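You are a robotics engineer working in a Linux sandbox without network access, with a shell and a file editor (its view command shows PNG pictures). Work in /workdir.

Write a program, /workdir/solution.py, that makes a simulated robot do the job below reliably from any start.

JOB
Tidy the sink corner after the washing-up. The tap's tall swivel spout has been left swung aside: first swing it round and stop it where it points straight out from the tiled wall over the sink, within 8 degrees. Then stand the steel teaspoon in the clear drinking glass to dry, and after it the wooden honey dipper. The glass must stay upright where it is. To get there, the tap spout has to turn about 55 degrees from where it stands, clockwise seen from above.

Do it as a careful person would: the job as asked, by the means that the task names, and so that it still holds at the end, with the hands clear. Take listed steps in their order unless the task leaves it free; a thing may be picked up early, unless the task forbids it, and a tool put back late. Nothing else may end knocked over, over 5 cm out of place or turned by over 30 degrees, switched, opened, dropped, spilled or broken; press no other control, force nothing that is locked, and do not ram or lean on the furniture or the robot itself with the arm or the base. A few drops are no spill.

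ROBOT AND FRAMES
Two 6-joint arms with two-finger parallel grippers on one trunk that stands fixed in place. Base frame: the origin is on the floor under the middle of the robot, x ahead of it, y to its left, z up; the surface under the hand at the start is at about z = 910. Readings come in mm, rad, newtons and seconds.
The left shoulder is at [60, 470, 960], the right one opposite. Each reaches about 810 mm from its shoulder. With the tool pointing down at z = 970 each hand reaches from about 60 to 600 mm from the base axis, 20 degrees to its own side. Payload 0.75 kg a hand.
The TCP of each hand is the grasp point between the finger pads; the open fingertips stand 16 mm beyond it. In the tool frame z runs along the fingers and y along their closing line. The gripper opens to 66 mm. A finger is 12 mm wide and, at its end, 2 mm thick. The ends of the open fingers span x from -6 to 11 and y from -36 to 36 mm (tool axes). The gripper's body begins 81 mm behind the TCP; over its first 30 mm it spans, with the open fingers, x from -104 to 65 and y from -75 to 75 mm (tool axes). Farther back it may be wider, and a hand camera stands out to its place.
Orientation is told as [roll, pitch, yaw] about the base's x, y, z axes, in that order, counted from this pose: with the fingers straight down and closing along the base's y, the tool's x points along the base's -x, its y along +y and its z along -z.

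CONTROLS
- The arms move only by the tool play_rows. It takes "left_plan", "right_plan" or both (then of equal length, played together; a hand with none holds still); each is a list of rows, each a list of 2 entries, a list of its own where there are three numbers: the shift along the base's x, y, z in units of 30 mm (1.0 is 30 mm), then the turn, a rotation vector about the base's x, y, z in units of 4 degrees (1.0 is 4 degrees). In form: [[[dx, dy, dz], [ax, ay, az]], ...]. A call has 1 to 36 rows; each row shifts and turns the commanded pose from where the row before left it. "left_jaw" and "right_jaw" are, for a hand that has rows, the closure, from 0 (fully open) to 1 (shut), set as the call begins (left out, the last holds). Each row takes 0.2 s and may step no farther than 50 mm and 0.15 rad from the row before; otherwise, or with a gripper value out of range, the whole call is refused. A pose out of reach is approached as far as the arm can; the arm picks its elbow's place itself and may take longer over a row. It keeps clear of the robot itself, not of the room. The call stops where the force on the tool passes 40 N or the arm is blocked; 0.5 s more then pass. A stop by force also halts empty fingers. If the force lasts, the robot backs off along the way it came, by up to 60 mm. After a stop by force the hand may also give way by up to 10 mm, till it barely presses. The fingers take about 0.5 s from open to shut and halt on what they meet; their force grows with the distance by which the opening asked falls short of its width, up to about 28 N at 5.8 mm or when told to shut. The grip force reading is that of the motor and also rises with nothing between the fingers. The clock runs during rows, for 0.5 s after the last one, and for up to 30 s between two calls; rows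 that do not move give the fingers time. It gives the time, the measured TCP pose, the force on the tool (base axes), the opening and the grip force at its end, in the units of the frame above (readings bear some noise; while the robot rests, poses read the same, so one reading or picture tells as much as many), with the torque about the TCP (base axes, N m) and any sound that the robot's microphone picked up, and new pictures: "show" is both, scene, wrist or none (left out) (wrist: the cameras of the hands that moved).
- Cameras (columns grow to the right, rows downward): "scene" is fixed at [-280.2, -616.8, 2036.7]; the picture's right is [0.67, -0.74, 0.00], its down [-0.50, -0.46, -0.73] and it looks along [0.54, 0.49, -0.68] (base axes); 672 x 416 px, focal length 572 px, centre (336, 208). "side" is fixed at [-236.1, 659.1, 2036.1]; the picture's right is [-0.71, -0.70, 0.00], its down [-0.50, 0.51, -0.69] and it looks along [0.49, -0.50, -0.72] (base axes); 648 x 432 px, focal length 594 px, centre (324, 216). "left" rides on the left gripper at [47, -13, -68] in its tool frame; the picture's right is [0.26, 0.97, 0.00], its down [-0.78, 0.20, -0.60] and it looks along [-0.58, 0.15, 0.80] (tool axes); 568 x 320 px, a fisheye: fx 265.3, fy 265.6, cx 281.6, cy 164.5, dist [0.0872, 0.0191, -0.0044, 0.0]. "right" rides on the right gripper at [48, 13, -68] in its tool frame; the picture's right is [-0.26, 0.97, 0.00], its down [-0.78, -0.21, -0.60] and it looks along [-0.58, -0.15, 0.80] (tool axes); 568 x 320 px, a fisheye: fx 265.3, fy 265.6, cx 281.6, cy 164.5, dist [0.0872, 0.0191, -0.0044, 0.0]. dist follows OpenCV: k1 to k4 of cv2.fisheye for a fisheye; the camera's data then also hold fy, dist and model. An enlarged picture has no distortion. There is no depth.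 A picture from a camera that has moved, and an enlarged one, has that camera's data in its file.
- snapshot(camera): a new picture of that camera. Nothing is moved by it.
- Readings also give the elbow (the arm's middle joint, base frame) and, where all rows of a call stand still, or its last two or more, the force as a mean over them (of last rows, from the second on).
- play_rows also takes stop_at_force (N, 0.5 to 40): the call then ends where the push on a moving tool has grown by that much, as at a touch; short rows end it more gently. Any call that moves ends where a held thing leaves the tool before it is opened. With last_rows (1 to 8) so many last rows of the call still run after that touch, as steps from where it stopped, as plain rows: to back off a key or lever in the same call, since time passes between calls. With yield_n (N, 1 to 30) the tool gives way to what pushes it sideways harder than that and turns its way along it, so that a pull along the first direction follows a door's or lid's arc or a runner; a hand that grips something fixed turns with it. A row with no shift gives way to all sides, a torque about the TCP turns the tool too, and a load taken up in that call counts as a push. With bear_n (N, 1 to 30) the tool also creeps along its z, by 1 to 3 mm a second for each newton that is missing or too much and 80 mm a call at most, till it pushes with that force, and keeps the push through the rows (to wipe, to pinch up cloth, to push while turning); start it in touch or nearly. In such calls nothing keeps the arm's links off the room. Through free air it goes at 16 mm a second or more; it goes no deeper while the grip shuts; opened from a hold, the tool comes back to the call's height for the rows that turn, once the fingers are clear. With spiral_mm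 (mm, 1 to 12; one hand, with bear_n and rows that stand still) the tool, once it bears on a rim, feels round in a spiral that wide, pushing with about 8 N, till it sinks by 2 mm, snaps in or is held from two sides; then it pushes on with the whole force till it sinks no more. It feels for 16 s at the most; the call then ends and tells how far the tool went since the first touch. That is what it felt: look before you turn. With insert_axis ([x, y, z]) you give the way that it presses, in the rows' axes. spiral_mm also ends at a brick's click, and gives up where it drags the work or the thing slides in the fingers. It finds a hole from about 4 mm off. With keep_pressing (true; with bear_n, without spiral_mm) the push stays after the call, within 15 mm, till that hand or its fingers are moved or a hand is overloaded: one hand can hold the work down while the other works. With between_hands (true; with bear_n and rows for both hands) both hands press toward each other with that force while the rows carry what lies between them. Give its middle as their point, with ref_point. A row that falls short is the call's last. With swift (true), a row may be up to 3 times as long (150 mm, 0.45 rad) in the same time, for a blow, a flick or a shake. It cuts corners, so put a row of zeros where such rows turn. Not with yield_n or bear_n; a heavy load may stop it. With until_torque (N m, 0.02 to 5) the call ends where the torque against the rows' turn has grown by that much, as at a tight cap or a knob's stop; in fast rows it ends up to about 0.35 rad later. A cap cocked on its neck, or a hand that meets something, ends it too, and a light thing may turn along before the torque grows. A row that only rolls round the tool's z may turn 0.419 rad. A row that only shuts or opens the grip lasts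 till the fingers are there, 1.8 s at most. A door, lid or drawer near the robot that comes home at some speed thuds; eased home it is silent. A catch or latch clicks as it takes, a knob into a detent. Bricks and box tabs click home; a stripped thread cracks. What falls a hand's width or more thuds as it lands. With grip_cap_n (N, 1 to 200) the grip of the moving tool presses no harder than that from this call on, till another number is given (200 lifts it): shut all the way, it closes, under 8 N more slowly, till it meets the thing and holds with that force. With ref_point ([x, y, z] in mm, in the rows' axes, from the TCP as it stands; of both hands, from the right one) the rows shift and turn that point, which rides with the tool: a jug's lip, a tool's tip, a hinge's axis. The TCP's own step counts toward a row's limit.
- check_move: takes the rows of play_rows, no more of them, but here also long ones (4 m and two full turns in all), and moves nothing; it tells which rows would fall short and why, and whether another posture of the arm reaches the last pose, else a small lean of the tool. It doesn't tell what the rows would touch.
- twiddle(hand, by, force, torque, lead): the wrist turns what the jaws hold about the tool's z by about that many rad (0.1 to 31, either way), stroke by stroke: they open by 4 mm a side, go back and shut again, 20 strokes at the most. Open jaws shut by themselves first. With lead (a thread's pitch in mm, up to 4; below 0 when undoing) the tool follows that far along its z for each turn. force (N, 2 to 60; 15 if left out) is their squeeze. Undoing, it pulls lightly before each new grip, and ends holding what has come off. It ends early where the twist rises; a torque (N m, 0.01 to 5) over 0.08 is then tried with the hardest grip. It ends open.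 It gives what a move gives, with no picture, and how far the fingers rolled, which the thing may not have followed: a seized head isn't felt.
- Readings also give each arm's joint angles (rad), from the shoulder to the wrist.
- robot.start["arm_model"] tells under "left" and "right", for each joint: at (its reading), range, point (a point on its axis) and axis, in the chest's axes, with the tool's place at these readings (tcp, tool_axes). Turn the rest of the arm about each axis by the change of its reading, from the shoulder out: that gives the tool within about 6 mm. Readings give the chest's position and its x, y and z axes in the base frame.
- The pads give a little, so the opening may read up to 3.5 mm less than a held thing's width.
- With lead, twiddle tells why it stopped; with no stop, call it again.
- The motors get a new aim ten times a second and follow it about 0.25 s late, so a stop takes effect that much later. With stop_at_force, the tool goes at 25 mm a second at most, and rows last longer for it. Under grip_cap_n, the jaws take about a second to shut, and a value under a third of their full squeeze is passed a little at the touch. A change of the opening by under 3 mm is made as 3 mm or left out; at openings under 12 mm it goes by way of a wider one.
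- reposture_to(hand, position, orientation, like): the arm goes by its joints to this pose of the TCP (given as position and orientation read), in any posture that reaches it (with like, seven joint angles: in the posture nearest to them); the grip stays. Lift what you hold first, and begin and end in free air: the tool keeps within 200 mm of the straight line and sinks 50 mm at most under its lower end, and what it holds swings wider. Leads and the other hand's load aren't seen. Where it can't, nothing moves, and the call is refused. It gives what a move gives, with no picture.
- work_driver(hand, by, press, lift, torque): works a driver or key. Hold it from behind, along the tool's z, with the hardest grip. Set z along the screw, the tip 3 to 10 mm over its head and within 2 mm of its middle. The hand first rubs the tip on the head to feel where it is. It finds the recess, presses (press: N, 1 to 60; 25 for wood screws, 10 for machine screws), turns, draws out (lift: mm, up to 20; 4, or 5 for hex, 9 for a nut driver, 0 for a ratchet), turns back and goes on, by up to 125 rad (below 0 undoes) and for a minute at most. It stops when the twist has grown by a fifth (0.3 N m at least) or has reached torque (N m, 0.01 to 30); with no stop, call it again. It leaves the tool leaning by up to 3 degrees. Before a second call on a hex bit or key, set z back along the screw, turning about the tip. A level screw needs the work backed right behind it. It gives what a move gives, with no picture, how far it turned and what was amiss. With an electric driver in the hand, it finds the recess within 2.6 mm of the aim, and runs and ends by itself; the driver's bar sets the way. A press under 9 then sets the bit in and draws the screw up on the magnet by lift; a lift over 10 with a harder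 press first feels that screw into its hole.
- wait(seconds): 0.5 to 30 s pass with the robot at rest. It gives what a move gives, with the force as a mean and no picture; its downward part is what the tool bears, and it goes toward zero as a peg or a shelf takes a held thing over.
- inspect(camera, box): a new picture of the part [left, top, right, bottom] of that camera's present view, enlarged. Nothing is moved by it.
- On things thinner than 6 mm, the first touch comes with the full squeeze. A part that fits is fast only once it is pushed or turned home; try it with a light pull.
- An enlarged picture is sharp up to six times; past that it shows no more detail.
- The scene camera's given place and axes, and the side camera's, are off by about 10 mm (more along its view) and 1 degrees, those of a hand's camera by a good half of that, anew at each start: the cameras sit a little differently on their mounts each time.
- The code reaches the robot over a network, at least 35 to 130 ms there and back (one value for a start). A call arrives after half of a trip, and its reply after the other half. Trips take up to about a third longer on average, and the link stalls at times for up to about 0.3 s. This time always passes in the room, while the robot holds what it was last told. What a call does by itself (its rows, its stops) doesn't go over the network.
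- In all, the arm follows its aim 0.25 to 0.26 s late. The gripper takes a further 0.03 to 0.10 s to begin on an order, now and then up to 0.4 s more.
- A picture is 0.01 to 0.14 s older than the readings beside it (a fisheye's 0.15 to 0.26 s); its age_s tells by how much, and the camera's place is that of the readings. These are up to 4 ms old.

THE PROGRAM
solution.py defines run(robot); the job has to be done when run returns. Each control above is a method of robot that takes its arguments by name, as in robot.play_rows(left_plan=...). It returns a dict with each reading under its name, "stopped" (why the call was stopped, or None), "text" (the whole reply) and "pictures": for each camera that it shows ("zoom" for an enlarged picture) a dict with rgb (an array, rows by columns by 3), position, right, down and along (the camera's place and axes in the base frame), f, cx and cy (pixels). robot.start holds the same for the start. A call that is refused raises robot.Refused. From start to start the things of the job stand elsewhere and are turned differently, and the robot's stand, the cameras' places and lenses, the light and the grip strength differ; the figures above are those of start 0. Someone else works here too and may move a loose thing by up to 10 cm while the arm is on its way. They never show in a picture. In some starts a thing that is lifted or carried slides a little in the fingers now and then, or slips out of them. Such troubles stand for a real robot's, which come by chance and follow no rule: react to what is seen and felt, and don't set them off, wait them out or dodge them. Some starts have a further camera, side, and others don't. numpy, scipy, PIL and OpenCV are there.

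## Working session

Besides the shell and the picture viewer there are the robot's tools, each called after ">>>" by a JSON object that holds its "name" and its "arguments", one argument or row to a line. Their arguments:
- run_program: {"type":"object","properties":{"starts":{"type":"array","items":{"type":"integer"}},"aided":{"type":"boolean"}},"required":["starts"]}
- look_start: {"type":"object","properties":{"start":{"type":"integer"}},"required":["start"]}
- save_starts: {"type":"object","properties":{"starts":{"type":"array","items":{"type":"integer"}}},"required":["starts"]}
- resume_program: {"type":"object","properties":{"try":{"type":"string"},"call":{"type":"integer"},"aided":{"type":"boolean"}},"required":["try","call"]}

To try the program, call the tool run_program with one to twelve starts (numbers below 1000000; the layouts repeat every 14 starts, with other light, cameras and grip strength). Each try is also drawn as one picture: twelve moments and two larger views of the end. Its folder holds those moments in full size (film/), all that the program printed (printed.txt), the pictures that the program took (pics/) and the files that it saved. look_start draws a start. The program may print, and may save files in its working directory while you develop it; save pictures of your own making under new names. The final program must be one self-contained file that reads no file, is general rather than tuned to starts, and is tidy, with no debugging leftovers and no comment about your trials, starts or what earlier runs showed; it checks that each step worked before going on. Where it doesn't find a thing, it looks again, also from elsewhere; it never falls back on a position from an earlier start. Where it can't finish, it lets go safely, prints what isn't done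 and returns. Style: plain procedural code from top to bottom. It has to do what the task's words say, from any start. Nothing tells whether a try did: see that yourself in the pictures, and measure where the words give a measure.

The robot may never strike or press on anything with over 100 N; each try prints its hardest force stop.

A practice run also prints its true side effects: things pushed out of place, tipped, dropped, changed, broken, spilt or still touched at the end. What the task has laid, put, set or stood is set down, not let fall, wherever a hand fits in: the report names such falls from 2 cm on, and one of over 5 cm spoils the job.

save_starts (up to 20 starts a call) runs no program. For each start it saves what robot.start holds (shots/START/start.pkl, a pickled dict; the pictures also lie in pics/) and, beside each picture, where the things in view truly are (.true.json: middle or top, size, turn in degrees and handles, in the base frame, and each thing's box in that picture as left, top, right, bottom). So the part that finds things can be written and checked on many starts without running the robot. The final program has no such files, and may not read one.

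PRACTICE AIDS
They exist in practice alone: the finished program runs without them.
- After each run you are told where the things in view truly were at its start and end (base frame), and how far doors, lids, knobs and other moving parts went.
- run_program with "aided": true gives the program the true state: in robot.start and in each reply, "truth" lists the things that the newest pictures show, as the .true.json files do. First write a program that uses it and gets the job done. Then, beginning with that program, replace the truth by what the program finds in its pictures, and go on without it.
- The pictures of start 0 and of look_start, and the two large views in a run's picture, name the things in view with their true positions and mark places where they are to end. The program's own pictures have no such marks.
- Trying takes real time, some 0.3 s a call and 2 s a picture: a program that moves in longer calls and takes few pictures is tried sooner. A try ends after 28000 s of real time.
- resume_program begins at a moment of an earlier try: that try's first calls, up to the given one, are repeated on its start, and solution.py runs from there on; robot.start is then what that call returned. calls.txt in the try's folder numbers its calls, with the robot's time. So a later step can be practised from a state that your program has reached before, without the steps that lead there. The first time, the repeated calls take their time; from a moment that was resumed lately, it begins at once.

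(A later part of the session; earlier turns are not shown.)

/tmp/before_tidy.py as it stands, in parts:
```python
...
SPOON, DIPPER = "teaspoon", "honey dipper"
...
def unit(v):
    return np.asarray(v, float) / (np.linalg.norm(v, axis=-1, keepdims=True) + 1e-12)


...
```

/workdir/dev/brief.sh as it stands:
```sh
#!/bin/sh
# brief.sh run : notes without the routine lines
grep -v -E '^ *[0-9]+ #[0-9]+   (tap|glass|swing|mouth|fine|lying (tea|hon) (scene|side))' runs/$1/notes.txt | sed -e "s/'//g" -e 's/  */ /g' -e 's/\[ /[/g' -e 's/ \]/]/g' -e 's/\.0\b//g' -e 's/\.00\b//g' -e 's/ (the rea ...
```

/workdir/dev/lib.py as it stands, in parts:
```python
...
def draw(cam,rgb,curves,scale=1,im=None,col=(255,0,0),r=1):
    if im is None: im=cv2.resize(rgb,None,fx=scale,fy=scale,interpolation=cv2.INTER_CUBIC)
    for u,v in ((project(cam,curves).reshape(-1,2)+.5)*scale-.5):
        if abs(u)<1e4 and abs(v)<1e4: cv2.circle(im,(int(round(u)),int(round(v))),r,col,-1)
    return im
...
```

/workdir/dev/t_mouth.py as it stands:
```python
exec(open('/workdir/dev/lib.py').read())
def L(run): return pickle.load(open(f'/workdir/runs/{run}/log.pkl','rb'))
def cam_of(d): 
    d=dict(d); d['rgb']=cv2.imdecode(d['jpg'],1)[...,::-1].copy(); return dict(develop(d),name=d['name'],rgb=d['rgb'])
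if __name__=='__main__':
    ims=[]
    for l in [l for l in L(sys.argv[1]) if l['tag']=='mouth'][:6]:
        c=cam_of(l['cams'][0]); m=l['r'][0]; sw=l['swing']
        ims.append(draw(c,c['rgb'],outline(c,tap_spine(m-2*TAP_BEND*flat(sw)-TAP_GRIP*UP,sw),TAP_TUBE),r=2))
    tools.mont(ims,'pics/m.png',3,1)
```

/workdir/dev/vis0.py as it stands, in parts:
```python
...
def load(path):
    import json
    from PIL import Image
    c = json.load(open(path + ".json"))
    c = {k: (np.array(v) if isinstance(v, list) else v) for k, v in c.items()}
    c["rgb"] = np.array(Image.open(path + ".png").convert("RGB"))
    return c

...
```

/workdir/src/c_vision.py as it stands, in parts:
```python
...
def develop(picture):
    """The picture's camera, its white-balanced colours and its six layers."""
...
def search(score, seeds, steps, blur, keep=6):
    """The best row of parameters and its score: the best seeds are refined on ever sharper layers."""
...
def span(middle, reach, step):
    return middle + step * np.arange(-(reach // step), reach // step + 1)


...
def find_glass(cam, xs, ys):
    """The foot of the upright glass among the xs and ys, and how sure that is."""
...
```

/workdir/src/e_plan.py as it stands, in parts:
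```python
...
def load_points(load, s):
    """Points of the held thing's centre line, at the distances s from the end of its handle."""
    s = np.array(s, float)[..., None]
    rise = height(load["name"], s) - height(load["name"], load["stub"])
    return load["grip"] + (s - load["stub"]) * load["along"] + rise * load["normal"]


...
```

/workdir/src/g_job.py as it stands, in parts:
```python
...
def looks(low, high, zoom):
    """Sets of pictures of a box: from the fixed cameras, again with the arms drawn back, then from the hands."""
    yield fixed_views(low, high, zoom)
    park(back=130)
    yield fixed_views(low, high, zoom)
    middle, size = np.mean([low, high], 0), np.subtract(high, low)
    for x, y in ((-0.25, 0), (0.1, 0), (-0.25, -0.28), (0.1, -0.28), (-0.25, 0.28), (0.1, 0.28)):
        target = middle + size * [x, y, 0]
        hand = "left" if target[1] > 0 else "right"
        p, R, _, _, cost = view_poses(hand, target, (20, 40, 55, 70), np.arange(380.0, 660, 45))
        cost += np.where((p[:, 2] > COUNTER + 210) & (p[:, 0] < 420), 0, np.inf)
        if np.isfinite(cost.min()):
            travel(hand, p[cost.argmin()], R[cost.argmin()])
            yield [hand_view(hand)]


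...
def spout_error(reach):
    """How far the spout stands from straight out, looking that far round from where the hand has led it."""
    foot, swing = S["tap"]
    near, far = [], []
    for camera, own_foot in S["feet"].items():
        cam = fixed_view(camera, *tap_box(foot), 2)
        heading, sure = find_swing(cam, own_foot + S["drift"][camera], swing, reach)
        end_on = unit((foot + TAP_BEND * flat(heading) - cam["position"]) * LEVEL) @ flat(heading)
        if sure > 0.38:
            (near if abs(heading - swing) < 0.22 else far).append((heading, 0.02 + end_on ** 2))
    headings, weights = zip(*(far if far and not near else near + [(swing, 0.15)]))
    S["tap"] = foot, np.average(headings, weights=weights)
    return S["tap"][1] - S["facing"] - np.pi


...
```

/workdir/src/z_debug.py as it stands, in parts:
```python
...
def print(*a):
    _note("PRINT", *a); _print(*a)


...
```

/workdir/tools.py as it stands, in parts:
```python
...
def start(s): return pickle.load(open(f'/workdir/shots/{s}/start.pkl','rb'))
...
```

```bash
cd /workdir && dev/brief.sh 017_start36 220 | head -20; echo ----; grep -E "held|STOOD|sink|SPOT|PLAN|END|PRINT|STOP" runs/017_start40/notes.txt | sed -e 's/\[.*sure/ sure/' -e 's/  */ /g' | cut -c1-260
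```

```text
 22 #18 shut 13.90 9.60
 28 #23 SPOUT 0.08 true 0.20
 32 #25 led 0.08 facing -0.39
 37 #31 SPOUT -0.41 true 0.10
 37 #43 PLAN teaspoon right cost 0.77 tilt 20 side 1 stub 42 roll 0 lay None
 56 #46 lying tea right err [5.9 2.6] 3 sure 0.55
 63 #53 lying tea right close err [2.4 2.6] 2 sure 0.60
 74 #66 touch [-0.2 0.3 -0.6] [-2.7, 1.8, 14.1]
 76 #67 shut 6.10 33.20
 81 #70 STOPPED stopped in row 7 (right hand): the held thing left the tool; the commanded pose is now the measured one [(right, [1.6, 2.2, 2.1], array([88.]))]
 81 #70 PRINT Trying again: the right hand lost what it held
 116 #101 lying tea right err [506.1 177.9] 65 sure 0.32
 116 #101 lying hon right err [8.3 -4.6] 4 sure 0.91
 123 #104 lying tea right err [529.6 197.5] 68 sure 0.32
 123 #104 lying hon right err [298.3 235.1] -121 sure 0.27
 130 #107 lying tea right err [504.9 178.2] 66 sure 0.33
 130 #107 lying hon right err [-1.7 -0.2] 2 sure 0.88
 136 #110 lying tea right err [474.9 -290.4] 81 sure 0.33
 136 #110 lying hon right err [16.3 4.3] 4 sure 0.37
 142 #112 lying tea left err [446.3 -374.4] 72 sure 0.35
----
 39 #39 PLAN teaspoon right cost 2.16 tilt 0.00 side -1.00 stub 42.00 roll 0.00 lay None
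 89 #75 held 8.00 sure [45. 37. 62.] d [ 14.4 15.6 -10.2] stub 32.10 turn 4 tip [ -1.6 13.4 135.5] mid [ 16.7 18.8 202.9] true [ 20. 13. 192.] tilt 74 yaw -177.0 z [1033.0, 1172.0] glass [507.0, 24.0]
 89 #75 SPOT [-12. -4. 0.] pitch 16 short [0.] room [11.6]
 101 #81 sink 12 [-0.5 -1.4 -0.8] [14.9, 21.7, 2.3]
 101 #88 held 8.00 sure [41. 44. 65.] d [ 6.7 -5.2 2. ] stub 24.15 turn 1 tip [ -8. -13.8 102.9] mid [ 10. -6.8 170.2] true [ 12. -8. 167.] tilt 74 yaw -178.0 z [1008.0, 1147.0] glass [507.0, 24.0]
 108 #98 held 8.00 sure [31. 41. 70.] d [0.9 4.3 2.7] stub 22.86 turn 2 tip [-14.3 3.2 104.6] mid [ 4.7 8.4 171.8] true [ 7. 3. 167.] tilt 74 yaw -178.0 z [1008.0, 1146.0] glass [507.0, 24.0]
 114 #109 held 8.00 sure [40. 43. 72.] d [ 1.7 -7. 1. ] stub 17.22 turn 2 tip [-15.6 -7.3 100.5] mid [ 5.4 -4.5 167.2] true [ 8. -5. 167.] tilt 74 yaw -177.0 z [1007.0, 1146.0] glass [507.0, 24.0]
 123 #122 held 8.00 sure [42. 46. 69.] d [-2.1 2.1 -2.1] stub 23.67 turn 1 tip [ -9.2 -3. 104.3] mid [ 10.6 0.8 171.3] true [ 13. -2. 166.] tilt 74 yaw -178.0 z [1007.0, 1146.0] glass [507.0, 24.0]
 139 #136 sink 5 [-1.2 0.6 -0.2] [0.2, 1.7, 4.8]
 139 #143 held 8.00 sure [45. 41. 59.] d [ 2.3 -4.3 1.4] stub 26.94 turn 2 tip [-6.1 -6.5 37.9] mid [ 11.5 -3.3 105.6] true [ 14. -3. 102.] tilt 76 yaw 178.0 z [942.0, 1082.0] glass [507.0, 24.0]
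 149 #151 sink 4 [-2. 0.1 1.2] [2.0, 2.1, 5.7]
 149 #158 held 1.80 sure [42. 59.] d [ 0.8 -5.7 8.3] stub 23.64 turn 5 tip [-17.5 -2.1 15.5] mid [ 5.7 1.9 81.4] true [ 7. -2. 78.] tilt 85 yaw -168.0 z [917.0, 1059.0] glass [507.0, 24.0]
 157 #163 sink 4 [ 1.5 -0.8 -0.2] [0.3, 0.4, 9.3]
 157 #170 held 2.20 sure [49. 65.] d [ 3.9 -4.9 1.3] stub 19.92 turn 12 tip [-28.4 -6.7 15.2] mid [ 7. -4.3 75.5] true [ 8. -6. 74.] tilt 83 yaw -167.0 z [915.0, 1053.0] glass [507.0, 24.0]
 162 #173 sink 4 [ 0.8 -1.3 -0.4] [-0.9, -6.5, 10.8]
 178 #184 STOOD ['scene 0.78', 'side 0.64', 'left 0.76'] [49. 25. 68.] hd -160 mid [15.6 -4.6 68.9] true [13. -2. 68.] tilt 55 yaw -168.0 z [915.0, 1040.0] glass [499.0, 19.0]
 187 #196 PLAN honey dipper right cost 1.12 tilt 10.00 side -1.00 stub 24.00 roll 0.00 lay None
 240 #235 held 7.80 sure [60. 31. 73.] d [ 5.1 17.7 6. ] stub 8.40 turn 8 tip [ -6.8 29.1 113.3] mid [ 5.6 34.2 182.2] true [ 5. 29. 183.] tilt 89 yaw 172.0 z [1022.0, 1164.0] glass [499.0, 19.0]
 247 #243 held 7.80 sure [74. 32. 78.] d [2.9 1.7 4.6] stub 7.20 turn 1 tip [ 5.2 19.9 159.1] mid [ 7.3 20.9 229.2] true [ 6. 13. 228.] tilt 95 yaw 102.0 z [1067.0, 1209.0] glass [499.0, 19.0]
 247 #243 STOOD [] [46. 34. 41.] hd -165 mid [16. -4.6 67.2] true [13. -2. 68.] tilt 55 yaw -168.0 z [915.0, 1040.0] glass [499.0, 19.0]
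 247 #243 SPOT [ 6. 12. 0.] pitch 5 short [0.] room [4.4]
 261 #249 sink 12 blocked [-2.6 -1.7 5.9] [12.3, 7.9, 2.5]
 261 #256 held 7.80 sure [75. 32. 75.] d [0.8 1.2 0.9] stub 7.50 turn 1 tip [ 6.7 14.9 116.3] mid [ 7.3 14.6 186.5] true [ 6. 7. 187.] tilt 96 yaw 88.0 z [1026.0, 1168.0] glass [499.0, 19.0]
 267 #267 held 7.80 sure [75. 28. 71.] d [-0.6 0. 0.8] stub 7.02 turn 0 tip [ 5.2 9.6 116.6] mid [ 6.2 10.1 186.8] true [ 5. 3. 189.] tilt 96 yaw 93.0 z [1028.0, 1170.0] glass [499.0, 19.0]
 290 #290 sink 5 [0.5 1. 1.4] [1.4, 2.8, 6.8]
 290 #297 held 7.80 sure [69. 73.] d [ 3.7 -2.4 3.9] stub 5.46 turn 1 tip [18. 15.8 39.5] mid [ 15. 13.6 109.6] true [ 14. 8. 110.] tilt 99 yaw 74.0 z [949.0, 1091.0] glass [499.0, 19.0]
 300 #305 sink 4 [-0.9 0.2 0.9] [1.9, 2.4, 7.0]
 300 #312 held 7.80 sure [68. 73.] d [0.5 0.1 4. ] stub -0.12 turn 1 tip [15.4 15.1 6.5] mid [11.4 12.4 76.5] true [11. 6. 81.] tilt 100 yaw 72.0 z [920.0, 1062.0] glass [499.0, 19.0]
 316 #323 STOOD ['scene 0.78', 'side 0.61', 'left 0.76'] [70. 67. 63.] hd 51 mid [-13.3 -6.5 67.5] true [-14. -10. 67.] tilt 128 yaw 52.0 z [914.0, 1040.0] glass [499.0, 19.0]
 327 #326 PRINT Done.
 327 #326 END real 742 cpu 80 rss 308 true [14. -3. 68.] tilt 55 yaw -170.0 z [916.0, 1040.0] glass [499.0, 19.0] | true [-14. -10. 67.] tilt 128 yaw 52.0 z [914.0, 1040.0] glass [499.0, 19.0]
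```

View /workdir/runs/017_start40/film.png

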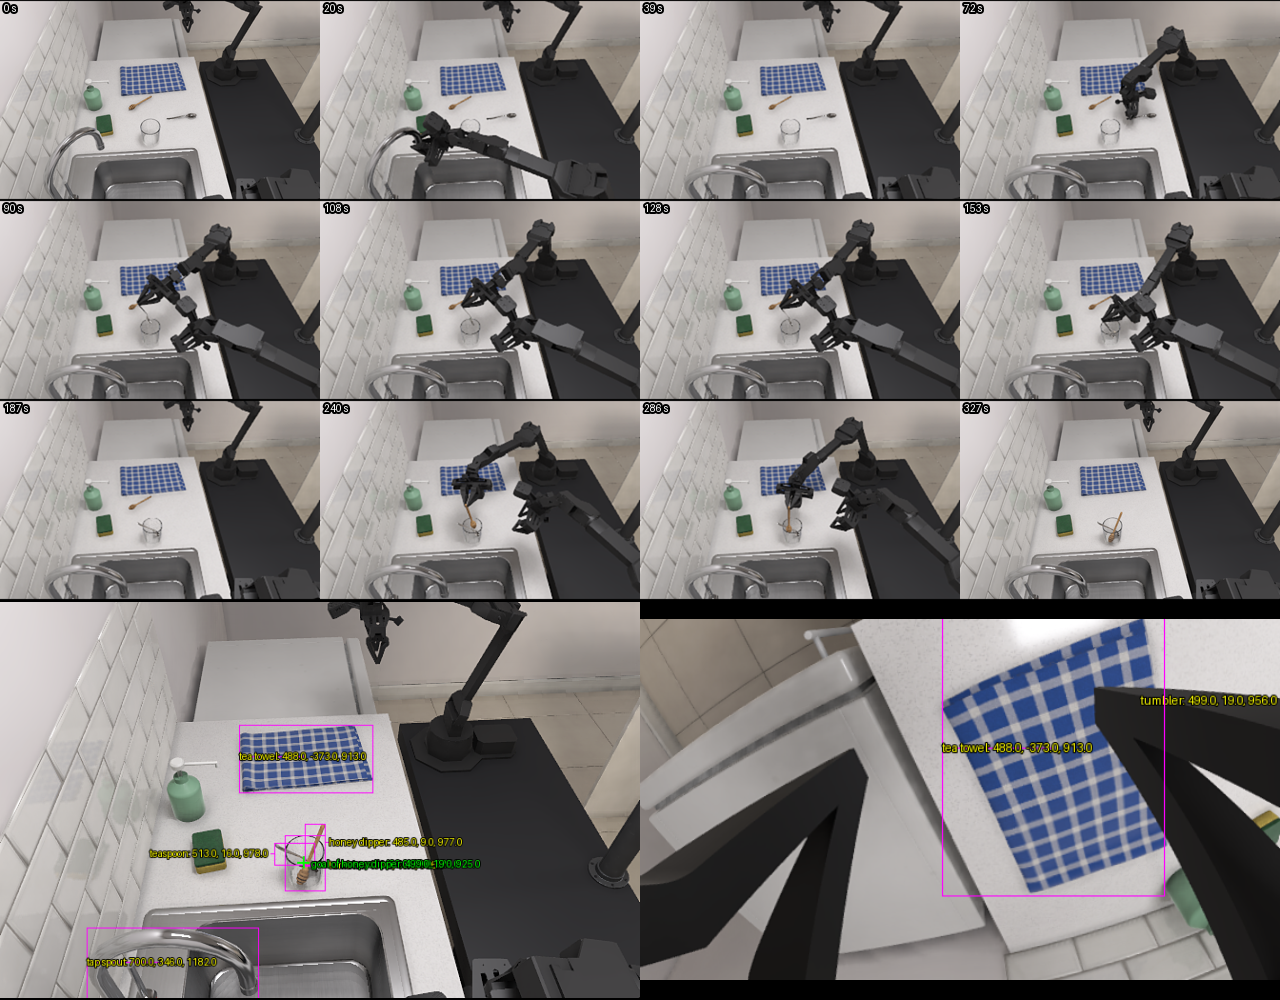

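```bash
cd /workdir && for r in runs/0*_start*; do [ -f $r/notes.txt ] && grep -H " END " $r/notes.txt | sed -e 's/runs\///' -e 's/\/notes.txt.*rss [0-9]*//' -e 's/glass \[[^]]*\]//g' -e 's/true //g' -e 's/  */ /g' -e 's/\.0\b//g'; done | grep -v "tilt 0 .*tilt 0 " | cut -c1-170; ls runs/017_start40; cat runs/017_start40/printed.txt | head -5; python - <<'EOF'
import pickle
L=pickle.load(open('/workdir/runs/017_start40/log.pkl','rb'))
for n in('honey dipper','teaspoon','tumbler'): print(L[0]['T'].get(n)); print(L[-1]['T'].get(n))
EOF
```

```text
008_start0/notes.txt: 268 #266 END real 561 s [11. 8. 67.] tilt 54 yaw -165 z [916, 1039] | [-16. 0. 70.] tilt 82 yaw -30 z [914, 1045] 
008_start1/notes.txt: 993 #884 END real 2426 s [ 41. -10. 19.] tilt 3 yaw 159 z [916, 932] | [ 55. -237. 17.] tilt 0 yaw -160 z [910, 934] 
009_start1/notes.txt: 311 #319 END real 624 s [13. -4. 67.] tilt 54 yaw 142 z [917, 1038] | [-6. 11. 71.] tilt 57 yaw -89 z [915, 1047] 
009_start2/notes.txt: 247 #256 END real 497 s [ 2. 13. 67.] tilt 54 yaw -91 z [916, 1038] | [ -1. -13. 71.] tilt 61 yaw 117 z [914, 1048] 
009_start7/notes.txt: 444 #434 END real 848 s [13. -4. 67.] tilt 54 yaw -177 z [917, 1038] | [23. 6. 78.] tilt 73 yaw 171 z [918, 1059] 
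012_start12/notes.txt: 422 #279 END real 2348 s [14. -1. 67.] tilt 54 yaw 161 z [917, 1038] | [ 21. -20. 81.] tilt 83 yaw 155 z [919, 1062] 
012_start13/notes.txt: 432 #325 END real 2463 s [-19. 20. 76.] tilt 116 yaw -37 z [920, 1053] | [-28. -15. 78.] tilt 106 yaw -2 z [917, 1060] 
012_start5/notes.txt: 629 #447 END real 2702 s [11. 5. 67.] tilt 54 yaw -152 z [917, 1038] | [-18. 24. 79.] tilt 104 yaw -33 z [917, 1060] 
012_start6/notes.txt: 403 #292 END real 2334 s [ 8. -12. 68.] tilt 54 yaw 144 z [917, 1039] | [-14. 2. 69.] tilt 100 yaw 10 z [914, 1043] 
013_start10 [ 9. 9. 67.] tilt 54 yaw -143 z [916, 1038] | [22. 9. 78.] tilt 76 yaw -123 z [916, 1060] 
013_start11 [ 1. 14. 68.] tilt 55 yaw -118 z [915, 1040] | [ 17. -10. 70.] tilt 119 yaw 132 z [913, 1046] 
013_start3 [11. -7. 67.] tilt 54 yaw 149 z [916, 1038] | [-13. -30. 79.] tilt 105 yaw 46 z [918, 1061] 
013_start4 [13. 4. 67.] tilt 54 yaw -166 z [916, 1038] | [-12. -19. 70.] tilt 119 yaw 21 z [914, 1046] 
013_start8 [10. 8. 67.] tilt 54 yaw -147 z [917, 1038] | [27. -5. 81.] tilt 81 yaw 179 z [919, 1062] 
013_start9 [12. -8. 68.] tilt 55 yaw 177 z [916, 1040] | [19. 19. 80.] tilt 80 yaw -131 z [919, 1062] 
016_start31 [13. -3. 68.] tilt 54 yaw -177 z [916, 1039] | [11. 25. 81.] tilt 81 yaw -97 z [919, 1062] 
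016_start32 [-20. -19. 77.] tilt 115 yaw 48 z [920, 1053] | [-13. 30. 79.] tilt 107 yaw -39 z [919, 1060] 
016_start34 [ 5. -12. 68.] tilt 55 yaw 96 z [915, 1040] | [-25. 14. 77.] tilt 97 yaw -56 z [916, 1057] 
016_start37 [10. 9. 67.] tilt 54 yaw -119 z [917, 1038] | [ 7. 21. 77.] tilt 72 yaw -138 z [916, 1058] 
016_start38 [ 6. 14. 68.] tilt 54 yaw -141 z [917, 1039] | [24. 11. 78.] tilt 76 yaw -122 z [916, 1059] 
016_start39 [ 9. 9. 67.] tilt 54 yaw -120 z [917, 1038] | [ 5. 26. 79.] tilt 75 yaw -145 z [918, 1060] 
017_start35 [12. 3. 67.] tilt 56 yaw -171 z [915, 1040] | [26. 0. 78.] tilt 94 yaw -155 z [918, 1059] 
017_start36 [-289. -25. -69.] tilt 176 yaw 180 z [830, 852] | [ -56. -209. 12.] tilt 0 yaw 50 z [910, 934] 
017_start40 [14. -3. 68.] tilt 55 yaw -170 z [916, 1040] | [-14. -10. 67.] tilt 128 yaw 52 z [914, 1040] 
017_start41 [12. -8. 68.] tilt 56 yaw 122 z [915, 1041] | [-27. -17. 78.] tilt 110 yaw 37 z [918, 1058] 
017_start42 [ 5. 12. 68.] tilt 55 yaw -105 z [915, 1040] | [-8. 24. 72.] tilt 102 yaw -117 z [914, 1050] 
017_start43 [ 3. -12. 67.] tilt 54 yaw 96 z [916, 1039] | [-1. 14. 71.] tilt 65 yaw -121 z [913, 1049] 
calls.txt
film
film.png
log.pkl
notes.txt
pics
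printed.txt
solution.py
Done.
{'name': 'honey dipper', 'centre': [548.0, -193.0, 922.0], 'size': [140.0, 24.0, 24.0], 'yaw': 38.0, 'tilt': 0, 'foot_top_z': [910.0, 934.0]}
{'name': 'honey dipper', 'centre': [485.0, 9.0, 977.0], 'size': [140.0, 24.0, 24.0], 'yaw': 52.0, 'tilt': 128, 'foot_top_z': [914.0, 1040.0]}
{'name': 'teaspoon', 'centre': [362.0, -90.0, 917.0], 'size': [140.0, 29.0, 14.0], 'yaw': -177.0, 'tilt': 0, 'foot_top_z': [910.0, 924.0], 'handles': [[381.0, -89.0, 917.0]]}
{'name': 'teaspoon', 'centre': [513.0, 16.0, 978.0], 'size': [140.0, 29.0, 14.0], 'yaw': -170.0, 'tilt': 55, 'foot_top_z': [916.0, 1040.0], 'handles': [[524.0, 18.0, 993.0]]}
{'name': 'tumbler', 'centre': [507.0, 24.0, 956.0], 'size': [80.0, 78.0, 92.0], 'yaw': 116.0, 'tilt': 0, 'foot_top_z': [910.0, 1002.0]}
{'name': 'tumbler', 'centre': [499.0, 19.0, 956.0], 'size': [80.0, 78.0, 92.0], 'yaw': 117.0, 'tilt': 0, 'foot_top_z': [910.0, 1002.0]}
```

```bash
cd /workdir && cat > dev/t_rel.py <<'EOF'
__name__='x'
exec(open('/workdir/dev/t_mouth.py').read())
import os
np.set_printoptions(precision=0,suppress=True)
name=sys.argv[1]; name=DIPPER if name=='d' else SPOON
for run in sorted(os.listdir('/workdir/runs')):
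    if run<sys.argv[2] or not os.path.exists(f'/workdir/runs/{run}/log.pkl'): continue
    LL=L(run); hs=[l for l in LL if l['tag']=='held' and l['load']['name']==name]
    st=[l for l in LL if l['tag']=='stood' and l['name']==name and hs and l['k']>hs[-1]['k']]
    if not hs or not st or not st[0]['T']: continue
    l=hs[-1]; d,load,_=l['r']
    P=lambda s: l['p']+d+l['R']@load_points(load,s)-l['glass']
    tip,top=P(140),P(0); lean=(top-tip)[:2]/140
    T=st[0]['T']; c=np.array(T[name]['centre'])-T['tumbler']['centre']+[0,0,46]
    T0=l['T']; c0=np.array(T0[name]['centre'])-T0['tumbler']['centre']+[0,0,46]
    u=unit(lean); along=tip[:2]@u; dist=-along+np.sqrt(max(32**2-tip[:2]@tip[:2]+along**2,0))
    sp=st[0]['r'][0]; v=sp[0]-sp[-1]
    ang=lambda v: np.degrees(np.arctan2(v[1],v[0]))
    s=np.array(T[SPOON]['centre'])-T['tumbler']['centre']
    print(run[:12].ljust(12),'tip r%2.0f@%4.0f z%2.0f'%(np.hypot(*tip[:2]),ang(tip),tip[2]),'lean %2.0f@%4.0f'%(np.degrees(np.arcsin(np.linalg.norm(lean))),ang(lean)),'d %2.0f'%dist,'ah %4.0f'%ang(l['R'][:,2]),'miderr',P(70)-c0,'| spoon@%4.0f'%ang(s),'end r%2.0f@%4.0f h%3.0f'%(np.hypot(*c[:2]),ang(c),np.diff(T[name]['foot_top_z'])[0]),'seen %2.0f@%4.0f'%(np.degrees(np.arccos(unit(v)[2])),ang(v)))
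EOF
python dev/t_rel.py d 009
```

```text
009_start1   tip r19@ -96 z10 lean  6@  66 d 49 ah   98 miderr [ 1.  2. -2.] | spoon@ -17 end r13@ 119 h132 seen 37@  97
009_start2   tip r20@ 135 z 8 lean  5@-122 d 29 ah  -87 miderr [-1. -0. -5.] | spoon@  81 end r13@ -94 h134 seen 34@ -65
009_start7   tip r18@  80 z19 lean 14@ -44 d 38 ah   20 miderr [ 4. -2.  7.] | spoon@ -17 end r24@  15 h141 seen 21@  -1
012_start12  tip r18@ -63 z15 lean  9@ -20 d 16 ah   23 miderr [3. 1. 3.] | spoon@  -4 end r29@ -44 h143 seen 13@ -11
012_start13  tip r16@-118 z15 lean 11@-180 d 21 ah   30 miderr [0. 1. 4.] | spoon@ 134 end r32@-152 h143 seen 16@ 173
012_start5   tip r16@  93 z12 lean  2@ -94 d 48 ah   13 miderr [2. 0. 1.] | spoon@  24 end r30@ 127 h143 seen 16@ 134
012_start6   tip r19@  -5 z13 lean  3@ 164 d 50 ah   67 miderr [2. 2. 2.] | spoon@ -56 end r14@ 172 h129 seen 36@-176
013_start10  tip r15@ -42 z15 lean 10@  39 d 26 ah   18 miderr [5. 3. 4.] | spoon@  45 end r24@  22 h144 seen 21@  52
013_start11  tip r15@  35 z 8 lean  3@  22 d 17 ah  124 miderr [-1.  2. -4.] | spoon@  86 end r20@ -30 h133 seen 33@ -56
013_start3   tip r25@ -88 z11 lean  3@ 149 d 37 ah   69 miderr [ 1.  2. -1.] | spoon@ -32 end r33@-113 h143 seen 13@-150
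013_start4   tip r17@ -32 z11 lean 10@-157 d 39 ah   28 miderr [3. 3. 0.] | spoon@  17 end r22@-122 h132 seen 32@-161
013_start8   tip r17@ -32 z 9 lean  7@  34 d 21 ah   23 miderr [ 2.  4. -3.] | spoon@  39 end r27@ -10 h143 seen 12@  -7
013_start9   tip r14@  31 z18 lean  7@  55 d 18 ah   70 miderr [2. 4. 6.] | spoon@ -34 end r27@  45 h143 seen 16@  55
016_start31  tip r14@  39 z15 lean 11@  89 d 21 ah   66 miderr [0. 4. 2.] | spoon@ -13 end r27@  66 h143 seen 13@  80
016_start32  tip r16@  90 z15 lean  9@ 116 d 17 ah  -57 miderr [ 1. -3.  3.] | spoon@-136 end r33@ 113 h141 seen 14@ 145
016_start34  tip r21@-112 z17 lean  7@ 111 d 44 ah   20 miderr [ 5. -4.  5.] | spoon@ -67 end r29@ 151 h141 seen 23@ 112
016_start37  tip r12@ 172 z12 lean  8@  54 d 36 ah   70 miderr [ 2.  1. -1.] | spoon@  42 end r22@  72 h142 seen 22@  53
016_start38  tip r15@ -34 z13 lean 10@  97 d 40 ah   92 miderr [ 0.  1. -2.] | spoon@  67 end r26@  25 h143 seen 23@  70
016_start39  tip r19@ 135 z 9 lean 13@  15 d 37 ah   27 miderr [ 0.  2. -4.] | spoon@  45 end r26@  79 h142 seen 19@  34
017_start35  tip r 9@ -43 z 9 lean  3@ -17 d 23 ah   18 miderr [ 1. -2. -3.] | spoon@  14 end r26@   0 h141 seen 18@  11
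017_start40  tip r22@  45 z 6 lean  4@-145 d 53 ah   73 miderr [ 0.  6. -5.] | spoon@ -12 end r17@-144 h126 seen 35@-129
017_start41  tip r10@-155 z11 lean  7@-158 d 22 ah   28 miderr [ 2.  4. -1.] | spoon@ -34 end r32@-148 h140 seen 16@-145
017_start42  tip r16@ 163 z15 lean  7@  51 d 34 ah    5 miderr [1. 2. 2.] | spoon@  67 end r25@ 108 h136 seen 29@  57
017_start43  tip r22@-145 z15 lean  9@   4 d 49 ah   20 miderr [ 2. -2.  3.] | spoon@ -76 end r14@  94 h136 seen 35@  55
```

```bash
cd /workdir && python dev/t_rel.py s 009 | cut -c1-150; dev/brief.sh 017_start35 200 | grep -v -E "held|sink|SPOT|STOOD" | head -50
```

```text
009_start1   tip r13@ 114 z16 lean 16@ -33 d 42 ah  -31 miderr [-3.  3.  4.] | spoon@ -29 end r13@ -29 h122 seen 30@ -48
009_start2   tip r10@ -87 z 9 lean 13@  85 d 42 ah   92 miderr [-0. -4. -5.] | spoon@  90 end r13@  90 h123 seen 39@  92
009_start7   tip r 4@ 169 z13 lean 14@  20 d 35 ah   27 miderr [-2. -1.  2.] | spoon@  17 end r14@  17 h121 seen 36@   8
012_start12  tip r15@-103 z 6 lean 12@  25 d 39 ah   24 miderr [ -4. -13.  -5.] | spoon@  -4 end r14@  -4 h121 seen 38@ -17
012_start13  tip r 2@ -94 z10 lean  9@  82 d 34 ah  -22 miderr [-4.  6. -4.] | spoon@  79 end r 5@  79 h141 seen  4@  84
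012_start5   tip r 5@-142 z15 lean  8@  34 d 37 ah   19 miderr [-3. -1.  0.] | spoon@  23 end r13@  23 h121 seen 38@  29
012_start6   tip r 3@ 110 z20 lean  7@ -74 d 35 ah  -28 miderr [-2.  3.  8.] | spoon@ -42 end r13@ -42 h122 seen 38@ -32
013_start10  tip r 7@-175 z14 lean 17@  73 d 34 ah   67 miderr [ 6. -6. -3.] | spoon@  23 end r13@  23 h121 seen 38@  30
013_start11  tip r 8@-116 z14 lean 13@  77 d 40 ah   84 miderr [ 1. -5.  2.] | spoon@  72 end r13@  72 h123 seen 38@  62
013_start3   tip r 7@ 164 z21 lean 19@ -25 d 38 ah  -19 miderr [-2. -1.  1.] | spoon@ -36 end r14@ -36 h124 seen 38@ -30
013_start4   tip r 7@ -83 z 9 lean  6@ 100 d 39 ah   27 miderr [-4. -0. -3.] | spoon@  17 end r14@  17 h122 seen 36@  17
013_start8   tip r 6@-101 z25 lean 10@  47 d 37 ah   32 miderr [-1. -3.  4.] | spoon@  29 end r13@  29 h121 seen 37@  32
013_start9   tip r11@ 143 z13 lean 14@ -14 d 42 ah   14 miderr [-4.  4.  2.] | spoon@  -5 end r12@  -5 h123 seen 37@   9
016_start31  tip r 4@-179 z17 lean 11@  -4 d 36 ah   19 miderr [-4.  2.  5.] | spoon@   0 end r13@   0 h121 seen 35@   8
016_start32  tip r 0@ 155 z19 lean 15@-144 d 32 ah   60 miderr [-5. -3. -1.] | spoon@-136 end r28@-136 h133 seen 28@-152
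016_start34  tip r 7@  90 z 9 lean 11@ -91 d 39 ah  -67 miderr [ -3.  10. -14.] | spoon@ -81 end r13@ -81 h122 seen 34@ -92
016_start37  tip r11@-100 z20 lean 18@  66 d 43 ah   70 miderr [ 2. -1.  3.] | spoon@  67 end r13@  67 h122 seen 39@  73
016_start38  tip r14@-140 z 8 lean 18@  51 d 46 ah   65 miderr [ 15.  -8. -16.] | spoon@  32 end r13@  32 h125 seen 37@  25
016_start39  tip r 1@  -6 z14 lean 11@  72 d 32 ah   83 miderr [-1. -2.  2.] | spoon@  67 end r13@  67 h122 seen 38@  68
017_start35  tip r 4@ 171 z 6 lean 12@ -19 d 36 ah   29 miderr [-4.  1. -5.] | spoon@  -9 end r13@  -9 h125 seen 39@   0
017_start40  tip r29@-167 z15 lean 32@  -1 d 59 ah   33 miderr [-1.  2.  2.] | spoon@  -9 end r13@  -9 h125 seen 36@  20
017_start41  tip r 1@ -95 z 9 lean  1@ -44 d 31 ah  -54 miderr [-1.  1. -4.] | spoon@ -67 end r13@ -67 h121 seen 39@ -67
017_start42  tip r22@-110 z 8 lean 20@  78 d 54 ah   68 miderr [-2. -2. -3.] | spoon@  81 end r13@  81 h123 seen 37@  94
017_start43  tip r11@  64 z10 lean 12@ -88 d 41 ah  -80 miderr [ 3.  4. -2.] | spoon@ -81 end r13@ -81 h123 seen 39@ -90
 20 #18 shut 20.40 8.70
 24 #25 SPOUT 31.30 true 32.40
 29 #27 led 31.30 facing -0.71
 34 #35 SPOUT 32.45 true 32.40
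 54 #47 shut 14.10 8.90
 57 #54 SPOUT -2.51 true -6.20
 62 #56 led -2.51 facing -0.71
 68 #64 SPOUT -5.04 true -6.30
 87 #75 shut 17 8.60
 89 #82 SPOUT -5.14 true -10.40
 91 #89 SPOUT -1.72 true -5.50
 96 #91 led -1.72 facing -0.71
 102 #99 SPOUT -4.07 true -5.40
 102 #116 PLAN teaspoon right cost 0.68 tilt 20 side -1 stub 42 roll 0 lay None
 124 #118 lying tea right err [8.9 -7.] 2 sure 0.61
 130 #125 lying tea right close err [8.7 -7.8] 3 sure 0.78
 142 #138 touch [0.1 0.4 -4.4] [1.7, 1, 12.2]
 144 #139 shut 7.40 22.10
 156 #162 PLAN teaspoon right cost 0.70 tilt 20 side -1 stub 42 roll 0 lay None
 176 #165 lying tea right err [8.3 -9.7] 4 sure 0.56
 180 #169 lying tea right close err [2.3 -5.4] 5 sure 0.64
 192 #182 touch [0. -0.1 -4.2] [1, -0.5, 11.7]
 194 #183 shut 7 22.10
 283 #293 PLAN honey dipper right cost 6.33 tilt -20.05 side 1 stub 72 roll 0 lay (array([382.4, -178.3, 910.]), np.float64(2.748893571891069))
 301 #296 lying hon right err [28.5 5.8] 2 sure 0.74
 301 #296 PRINT Trying again: the honey dipper is not where it was seen
 305 #332 PLAN honey dipper right cost 6.73 tilt -30.08 side -1 stub 72 roll 0 lay (array([456.8, -189.3, 910.]), np.float64(2.748893571891069))
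 337 #335 lying hon right err [7.1 0.3] 2 sure 0.85
 343 #342 lying hon right close err [7.4 11.2] 3 sure 0.66
 345 #344 lying hon right close err [-4.9 9.7] 4 sure 0.65
 347 #347 lying hon right close err [-9.8 8.5] 4 sure 0.65
 355 #356 touch [-0.6 -0.9 13.3] [3.2, 2.7, -2.2]
 357 #357 shut 0 17.50
 357 #357 PRINT Trying again: the fingers missed the honey dipper
 371 #380 PLAN honey dipper right cost 6.78 tilt -30.08 side -1 stub 72 roll 0 lay (array([426. , -180.8, 910.]), np.float64(2.748893571891069))
 392 #383 lying hon right err [12.3 -3.7] -1 sure 0.82
 398 #389 lying hon right close err [-5.5 4.1] 1 sure 0.67
 402 #393 lying hon right close err [-8.6 2.5] -0 sure 0.66
 417 #411 touch [0.1 0. 2.5] [-4.2, 0.5, 10.1]
 419 #412 shut 6.30 21.70
 436 #427 touch [-0.2 0.3 3.3] [-2.8, 2.5, 12.6]
 440 #430 LAID
 449 #450 PLAN honey dipper right cost 0.85 tilt 15 side 1 stub 24 roll 0 lay None
 465 #453 lying hon right err [7.4 -9.] -4 sure 0.89
 469 #457 lying hon right close err [3.1 -8.] -3 sure 0.84
 488 #478 touch [0.3 -0.6 -4.4] [8, 2.6, 4.5]
 489 #479 shut 7.80 22.20
 623 #636 PRINT Done.
 623 #636 END real 1292 cpu 161 rss 435 true [12. 3. 67.] tilt 56 yaw -171 z [915, 1040] glass [414, -29] | true [26. 0. 78.] tilt 94 yaw -155 z [918, 1059]
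```

```bash
cd /workdir && grep -E "STOPPED|PRINT" runs/017_start35/notes.txt | sed -e 's/ (the readings.*measured one//' | cut -c1-200; grep -E "swing|SPOUT" runs/017_start35/notes.txt runs/017_start42/notes.txt | cut -d: -f2 | cut -c1-90; sed -n 64,72p runs/017_start36/calls.txt; sed -n 138,144p runs/017_start35/calls.txt; ls runs/017_start36/film
```

```text
   24 #19 STOPPED stopped in row 15 (left hand): the held thing left the tool; the commanded pose is now the measured one [('left', [-2.1, 0.1, -0.6], array([148.]))]
  148 #142 STOPPED stopped in row 4 (right hand): the held thing left the tool; the commanded pose is now the measured one [('right', [-15.4, -9.9, -5.9], array([60.]))]
  148 #142 PRINT Trying again: the right hand lost what it held
  301 #296 PRINT Trying again: the honey dipper is not where it was seen
  357 #357 PRINT Trying again: the fingers missed the honey dipper
  623 #636 PRINT Done.
   24 #22   swing scene 31.48 0.48 led 23.30
   24 #25   swing side 32.15 0.60 led 23.30
   24 #25 SPOUT 31.30 true 32.40
   34 #32   swing scene 31.33 0.45 led 30.60
   34 #35   swing side 32.23 0.68 led 30.60
   34 #35 SPOUT 32.45 true 32.40
   57 #51   swing scene -8.47 0.44 led -1.80
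   57 #54   swing side -5.14 0.27 led -1.80
   57 #54 SPOUT -2.51 true -6.20
   68 #61   swing scene -8.69 0.47 led -3.22
   68 #64   swing side -6.00 0.40 led -3.22
   68 #64 SPOUT -5.04 true -6.30
   89 #79   swing scene -13.61 0.47 led -1.58
   89 #82   swing side -5.89 0.43 led -1.58
   89 #82 SPOUT -5.14 true -10.40
   91 #86   swing scene -7.92 0.49 led -1.05
   91 #89   swing side -4.49 0.32 led -1.05
   91 #89 SPOUT -1.72 true -5.50
  102 #96   swing scene -7.17 0.45 led -2.43
  102 #99   swing side -5.04 0.47 led -2.43
  102 #99 SPOUT -4.07 true -5.40
   27 #21   swing scene -6.67 0.56 led 3.90
   27 #24   swing side -0.86 0.37 led 3.90
   27 #24 SPOUT 2.66 true -0.70
   29 #26   swing scene -9.97 0.57 led -0.71
   29 #29   swing side -5.32 0.35 led -0.71
   29 #29 SPOUT -1.87 true -4.30
   39 #34   swing scene -3.14 0.60 led -1.88
   39 #37   swing side -4.92 0.49 led -1.88
   39 #37 SPOUT -4.46 true -4.40
64 72.6 s play_rows
65 73.4 s play_rows
66 74.2 s play_rows
67 75.8 s play_rows
68 77.6 s play_rows
69 78.8 s play_rows
70 81.2 s play_rows
71 88.4 s play_rows
72 89.2 s play_rows
138 142.0 s play_rows
139 143.7 s play_rows
140 145.5 s play_rows
141 146.5 s play_rows
142 148.1 s play_rows
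143 154.1 s play_rows
144 154.9 s play_rows
00_0s.png
01_15s.png
02_22s.png
03_36s.png
04_61s.png
05_72s.png
06_78s.png
07_93s.png
08_117s.png
09_130s.png
10_142s.png
11_155s.png
```

View /workdir/runs/017_start36/film.png

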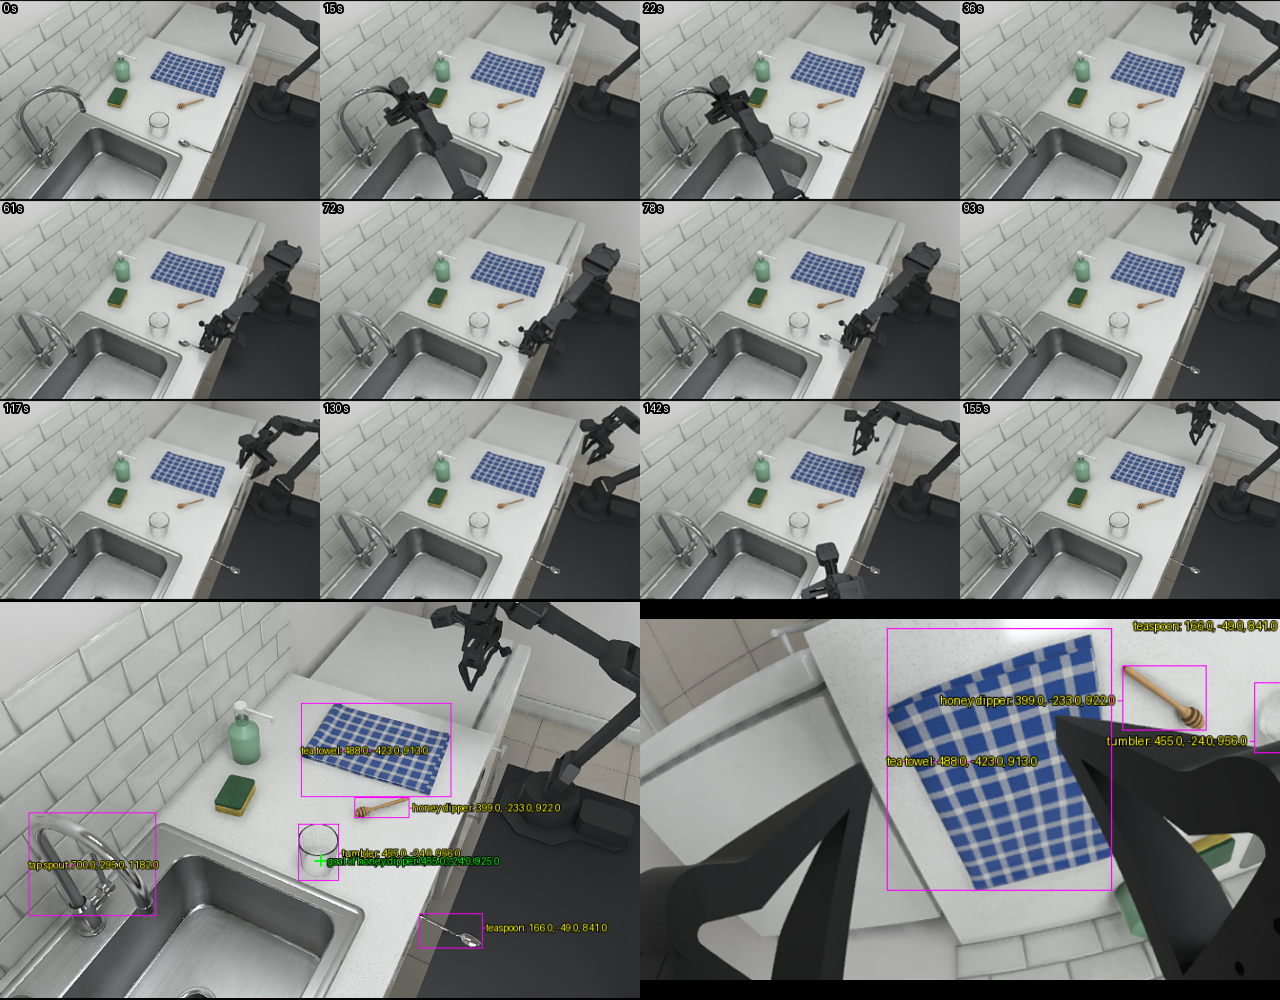

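```bash
cd /workdir && python - <<'EOF'
import re,glob,numpy as np
rows=[]
for f in sorted(glob.glob('runs/01[0-7]_*/notes.txt')):
    cur=[]
    for l in open(f):
        m=re.search(r'swing (\w+) (\S+) (\S+) led (\S+)',l)
        if m: cur.append((m[1],float(m[2]),float(m[3]),float(m[4])))
        m=re.search(r'SPOUT (\S+) true (\S+)',l)
        if m and m[2]!='None':
            t=float(m[2])
            if abs(t)<15: rows+=[(c,v-t,s,led-t) for c,v,s,led in cur]
            cur=[]
for cam in('scene','side'):
    for lo,hi in((0,.25),(.25,.32),(.32,.38),(.38,.48),(.48,1)):
        e=np.array([r[1] for r in rows if r[0]==cam and lo<=r[2]<hi])
        if len(e): print(cam,lo,hi,len(e),'mean %.1f sd %.1f max %.1f'%(e.mean(),e.std(),np.abs(e).max()))
e=np.array([r[3] for r in rows if r[0]=='scene']); print('led',e.mean(),e.std())
EOF
cat > dev/t_edge.py <<'EOF'
__name__='x'
exec(open('/workdir/dev/t_mouth.py').read())
import json
st=pickle.load(open('shots/0/start.pkl','rb')); c=develop(st['pictures']['side']); rgb=st['pictures']['side']['rgb']
T={t['name']:t for t in json.load(open(glob.glob('shots/0/pics/*side.true.json')[0]))} if 0 else None
g,s=find_glass(c,span(438,60,3),span(-77,60,3)); print(g,s)
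c['position']+=np.array([438,-77,910])-g
pts=[np.c_[np.full(60,230),np.linspace(-600,600,60),np.full(60,910)]]+[np.c_[np.linspace(230,830,40),np.full(40,295+d),np.full(40,910)] for d in(-240,-200,240)]
im=draw(c,rgb,np.concatenate(pts),scale=2,r=1); cv2.imwrite('pics/m.png',im[100:750,200:1200,::-1])
EOF
python dev/t_edge.py
```

```text
scene 0.25 0.32 1 mean -0.9 sd 0.0 max 0.9
scene 0.32 0.38 1 mean -0.4 sd 0.0 max 0.4
scene 0.38 0.48 24 mean -0.8 sd 1.2 max 3.2
scene 0.48 1 76 mean -0.5 sd 2.0 max 7.1
side 0.25 0.32 1 mean 1.1 sd 0.0 max 1.1
side 0.32 0.38 7 mean -0.5 sd 0.8 max 1.5
side 0.38 0.48 10 mean 0.6 sd 2.1 max 4.5
side 0.48 1 71 mean -2.9 sd 4.4 max 12.9
led 0.9890196078431372 2.407378164532218
[441.6  -65.45 910.  ] 0.707479493911424
```

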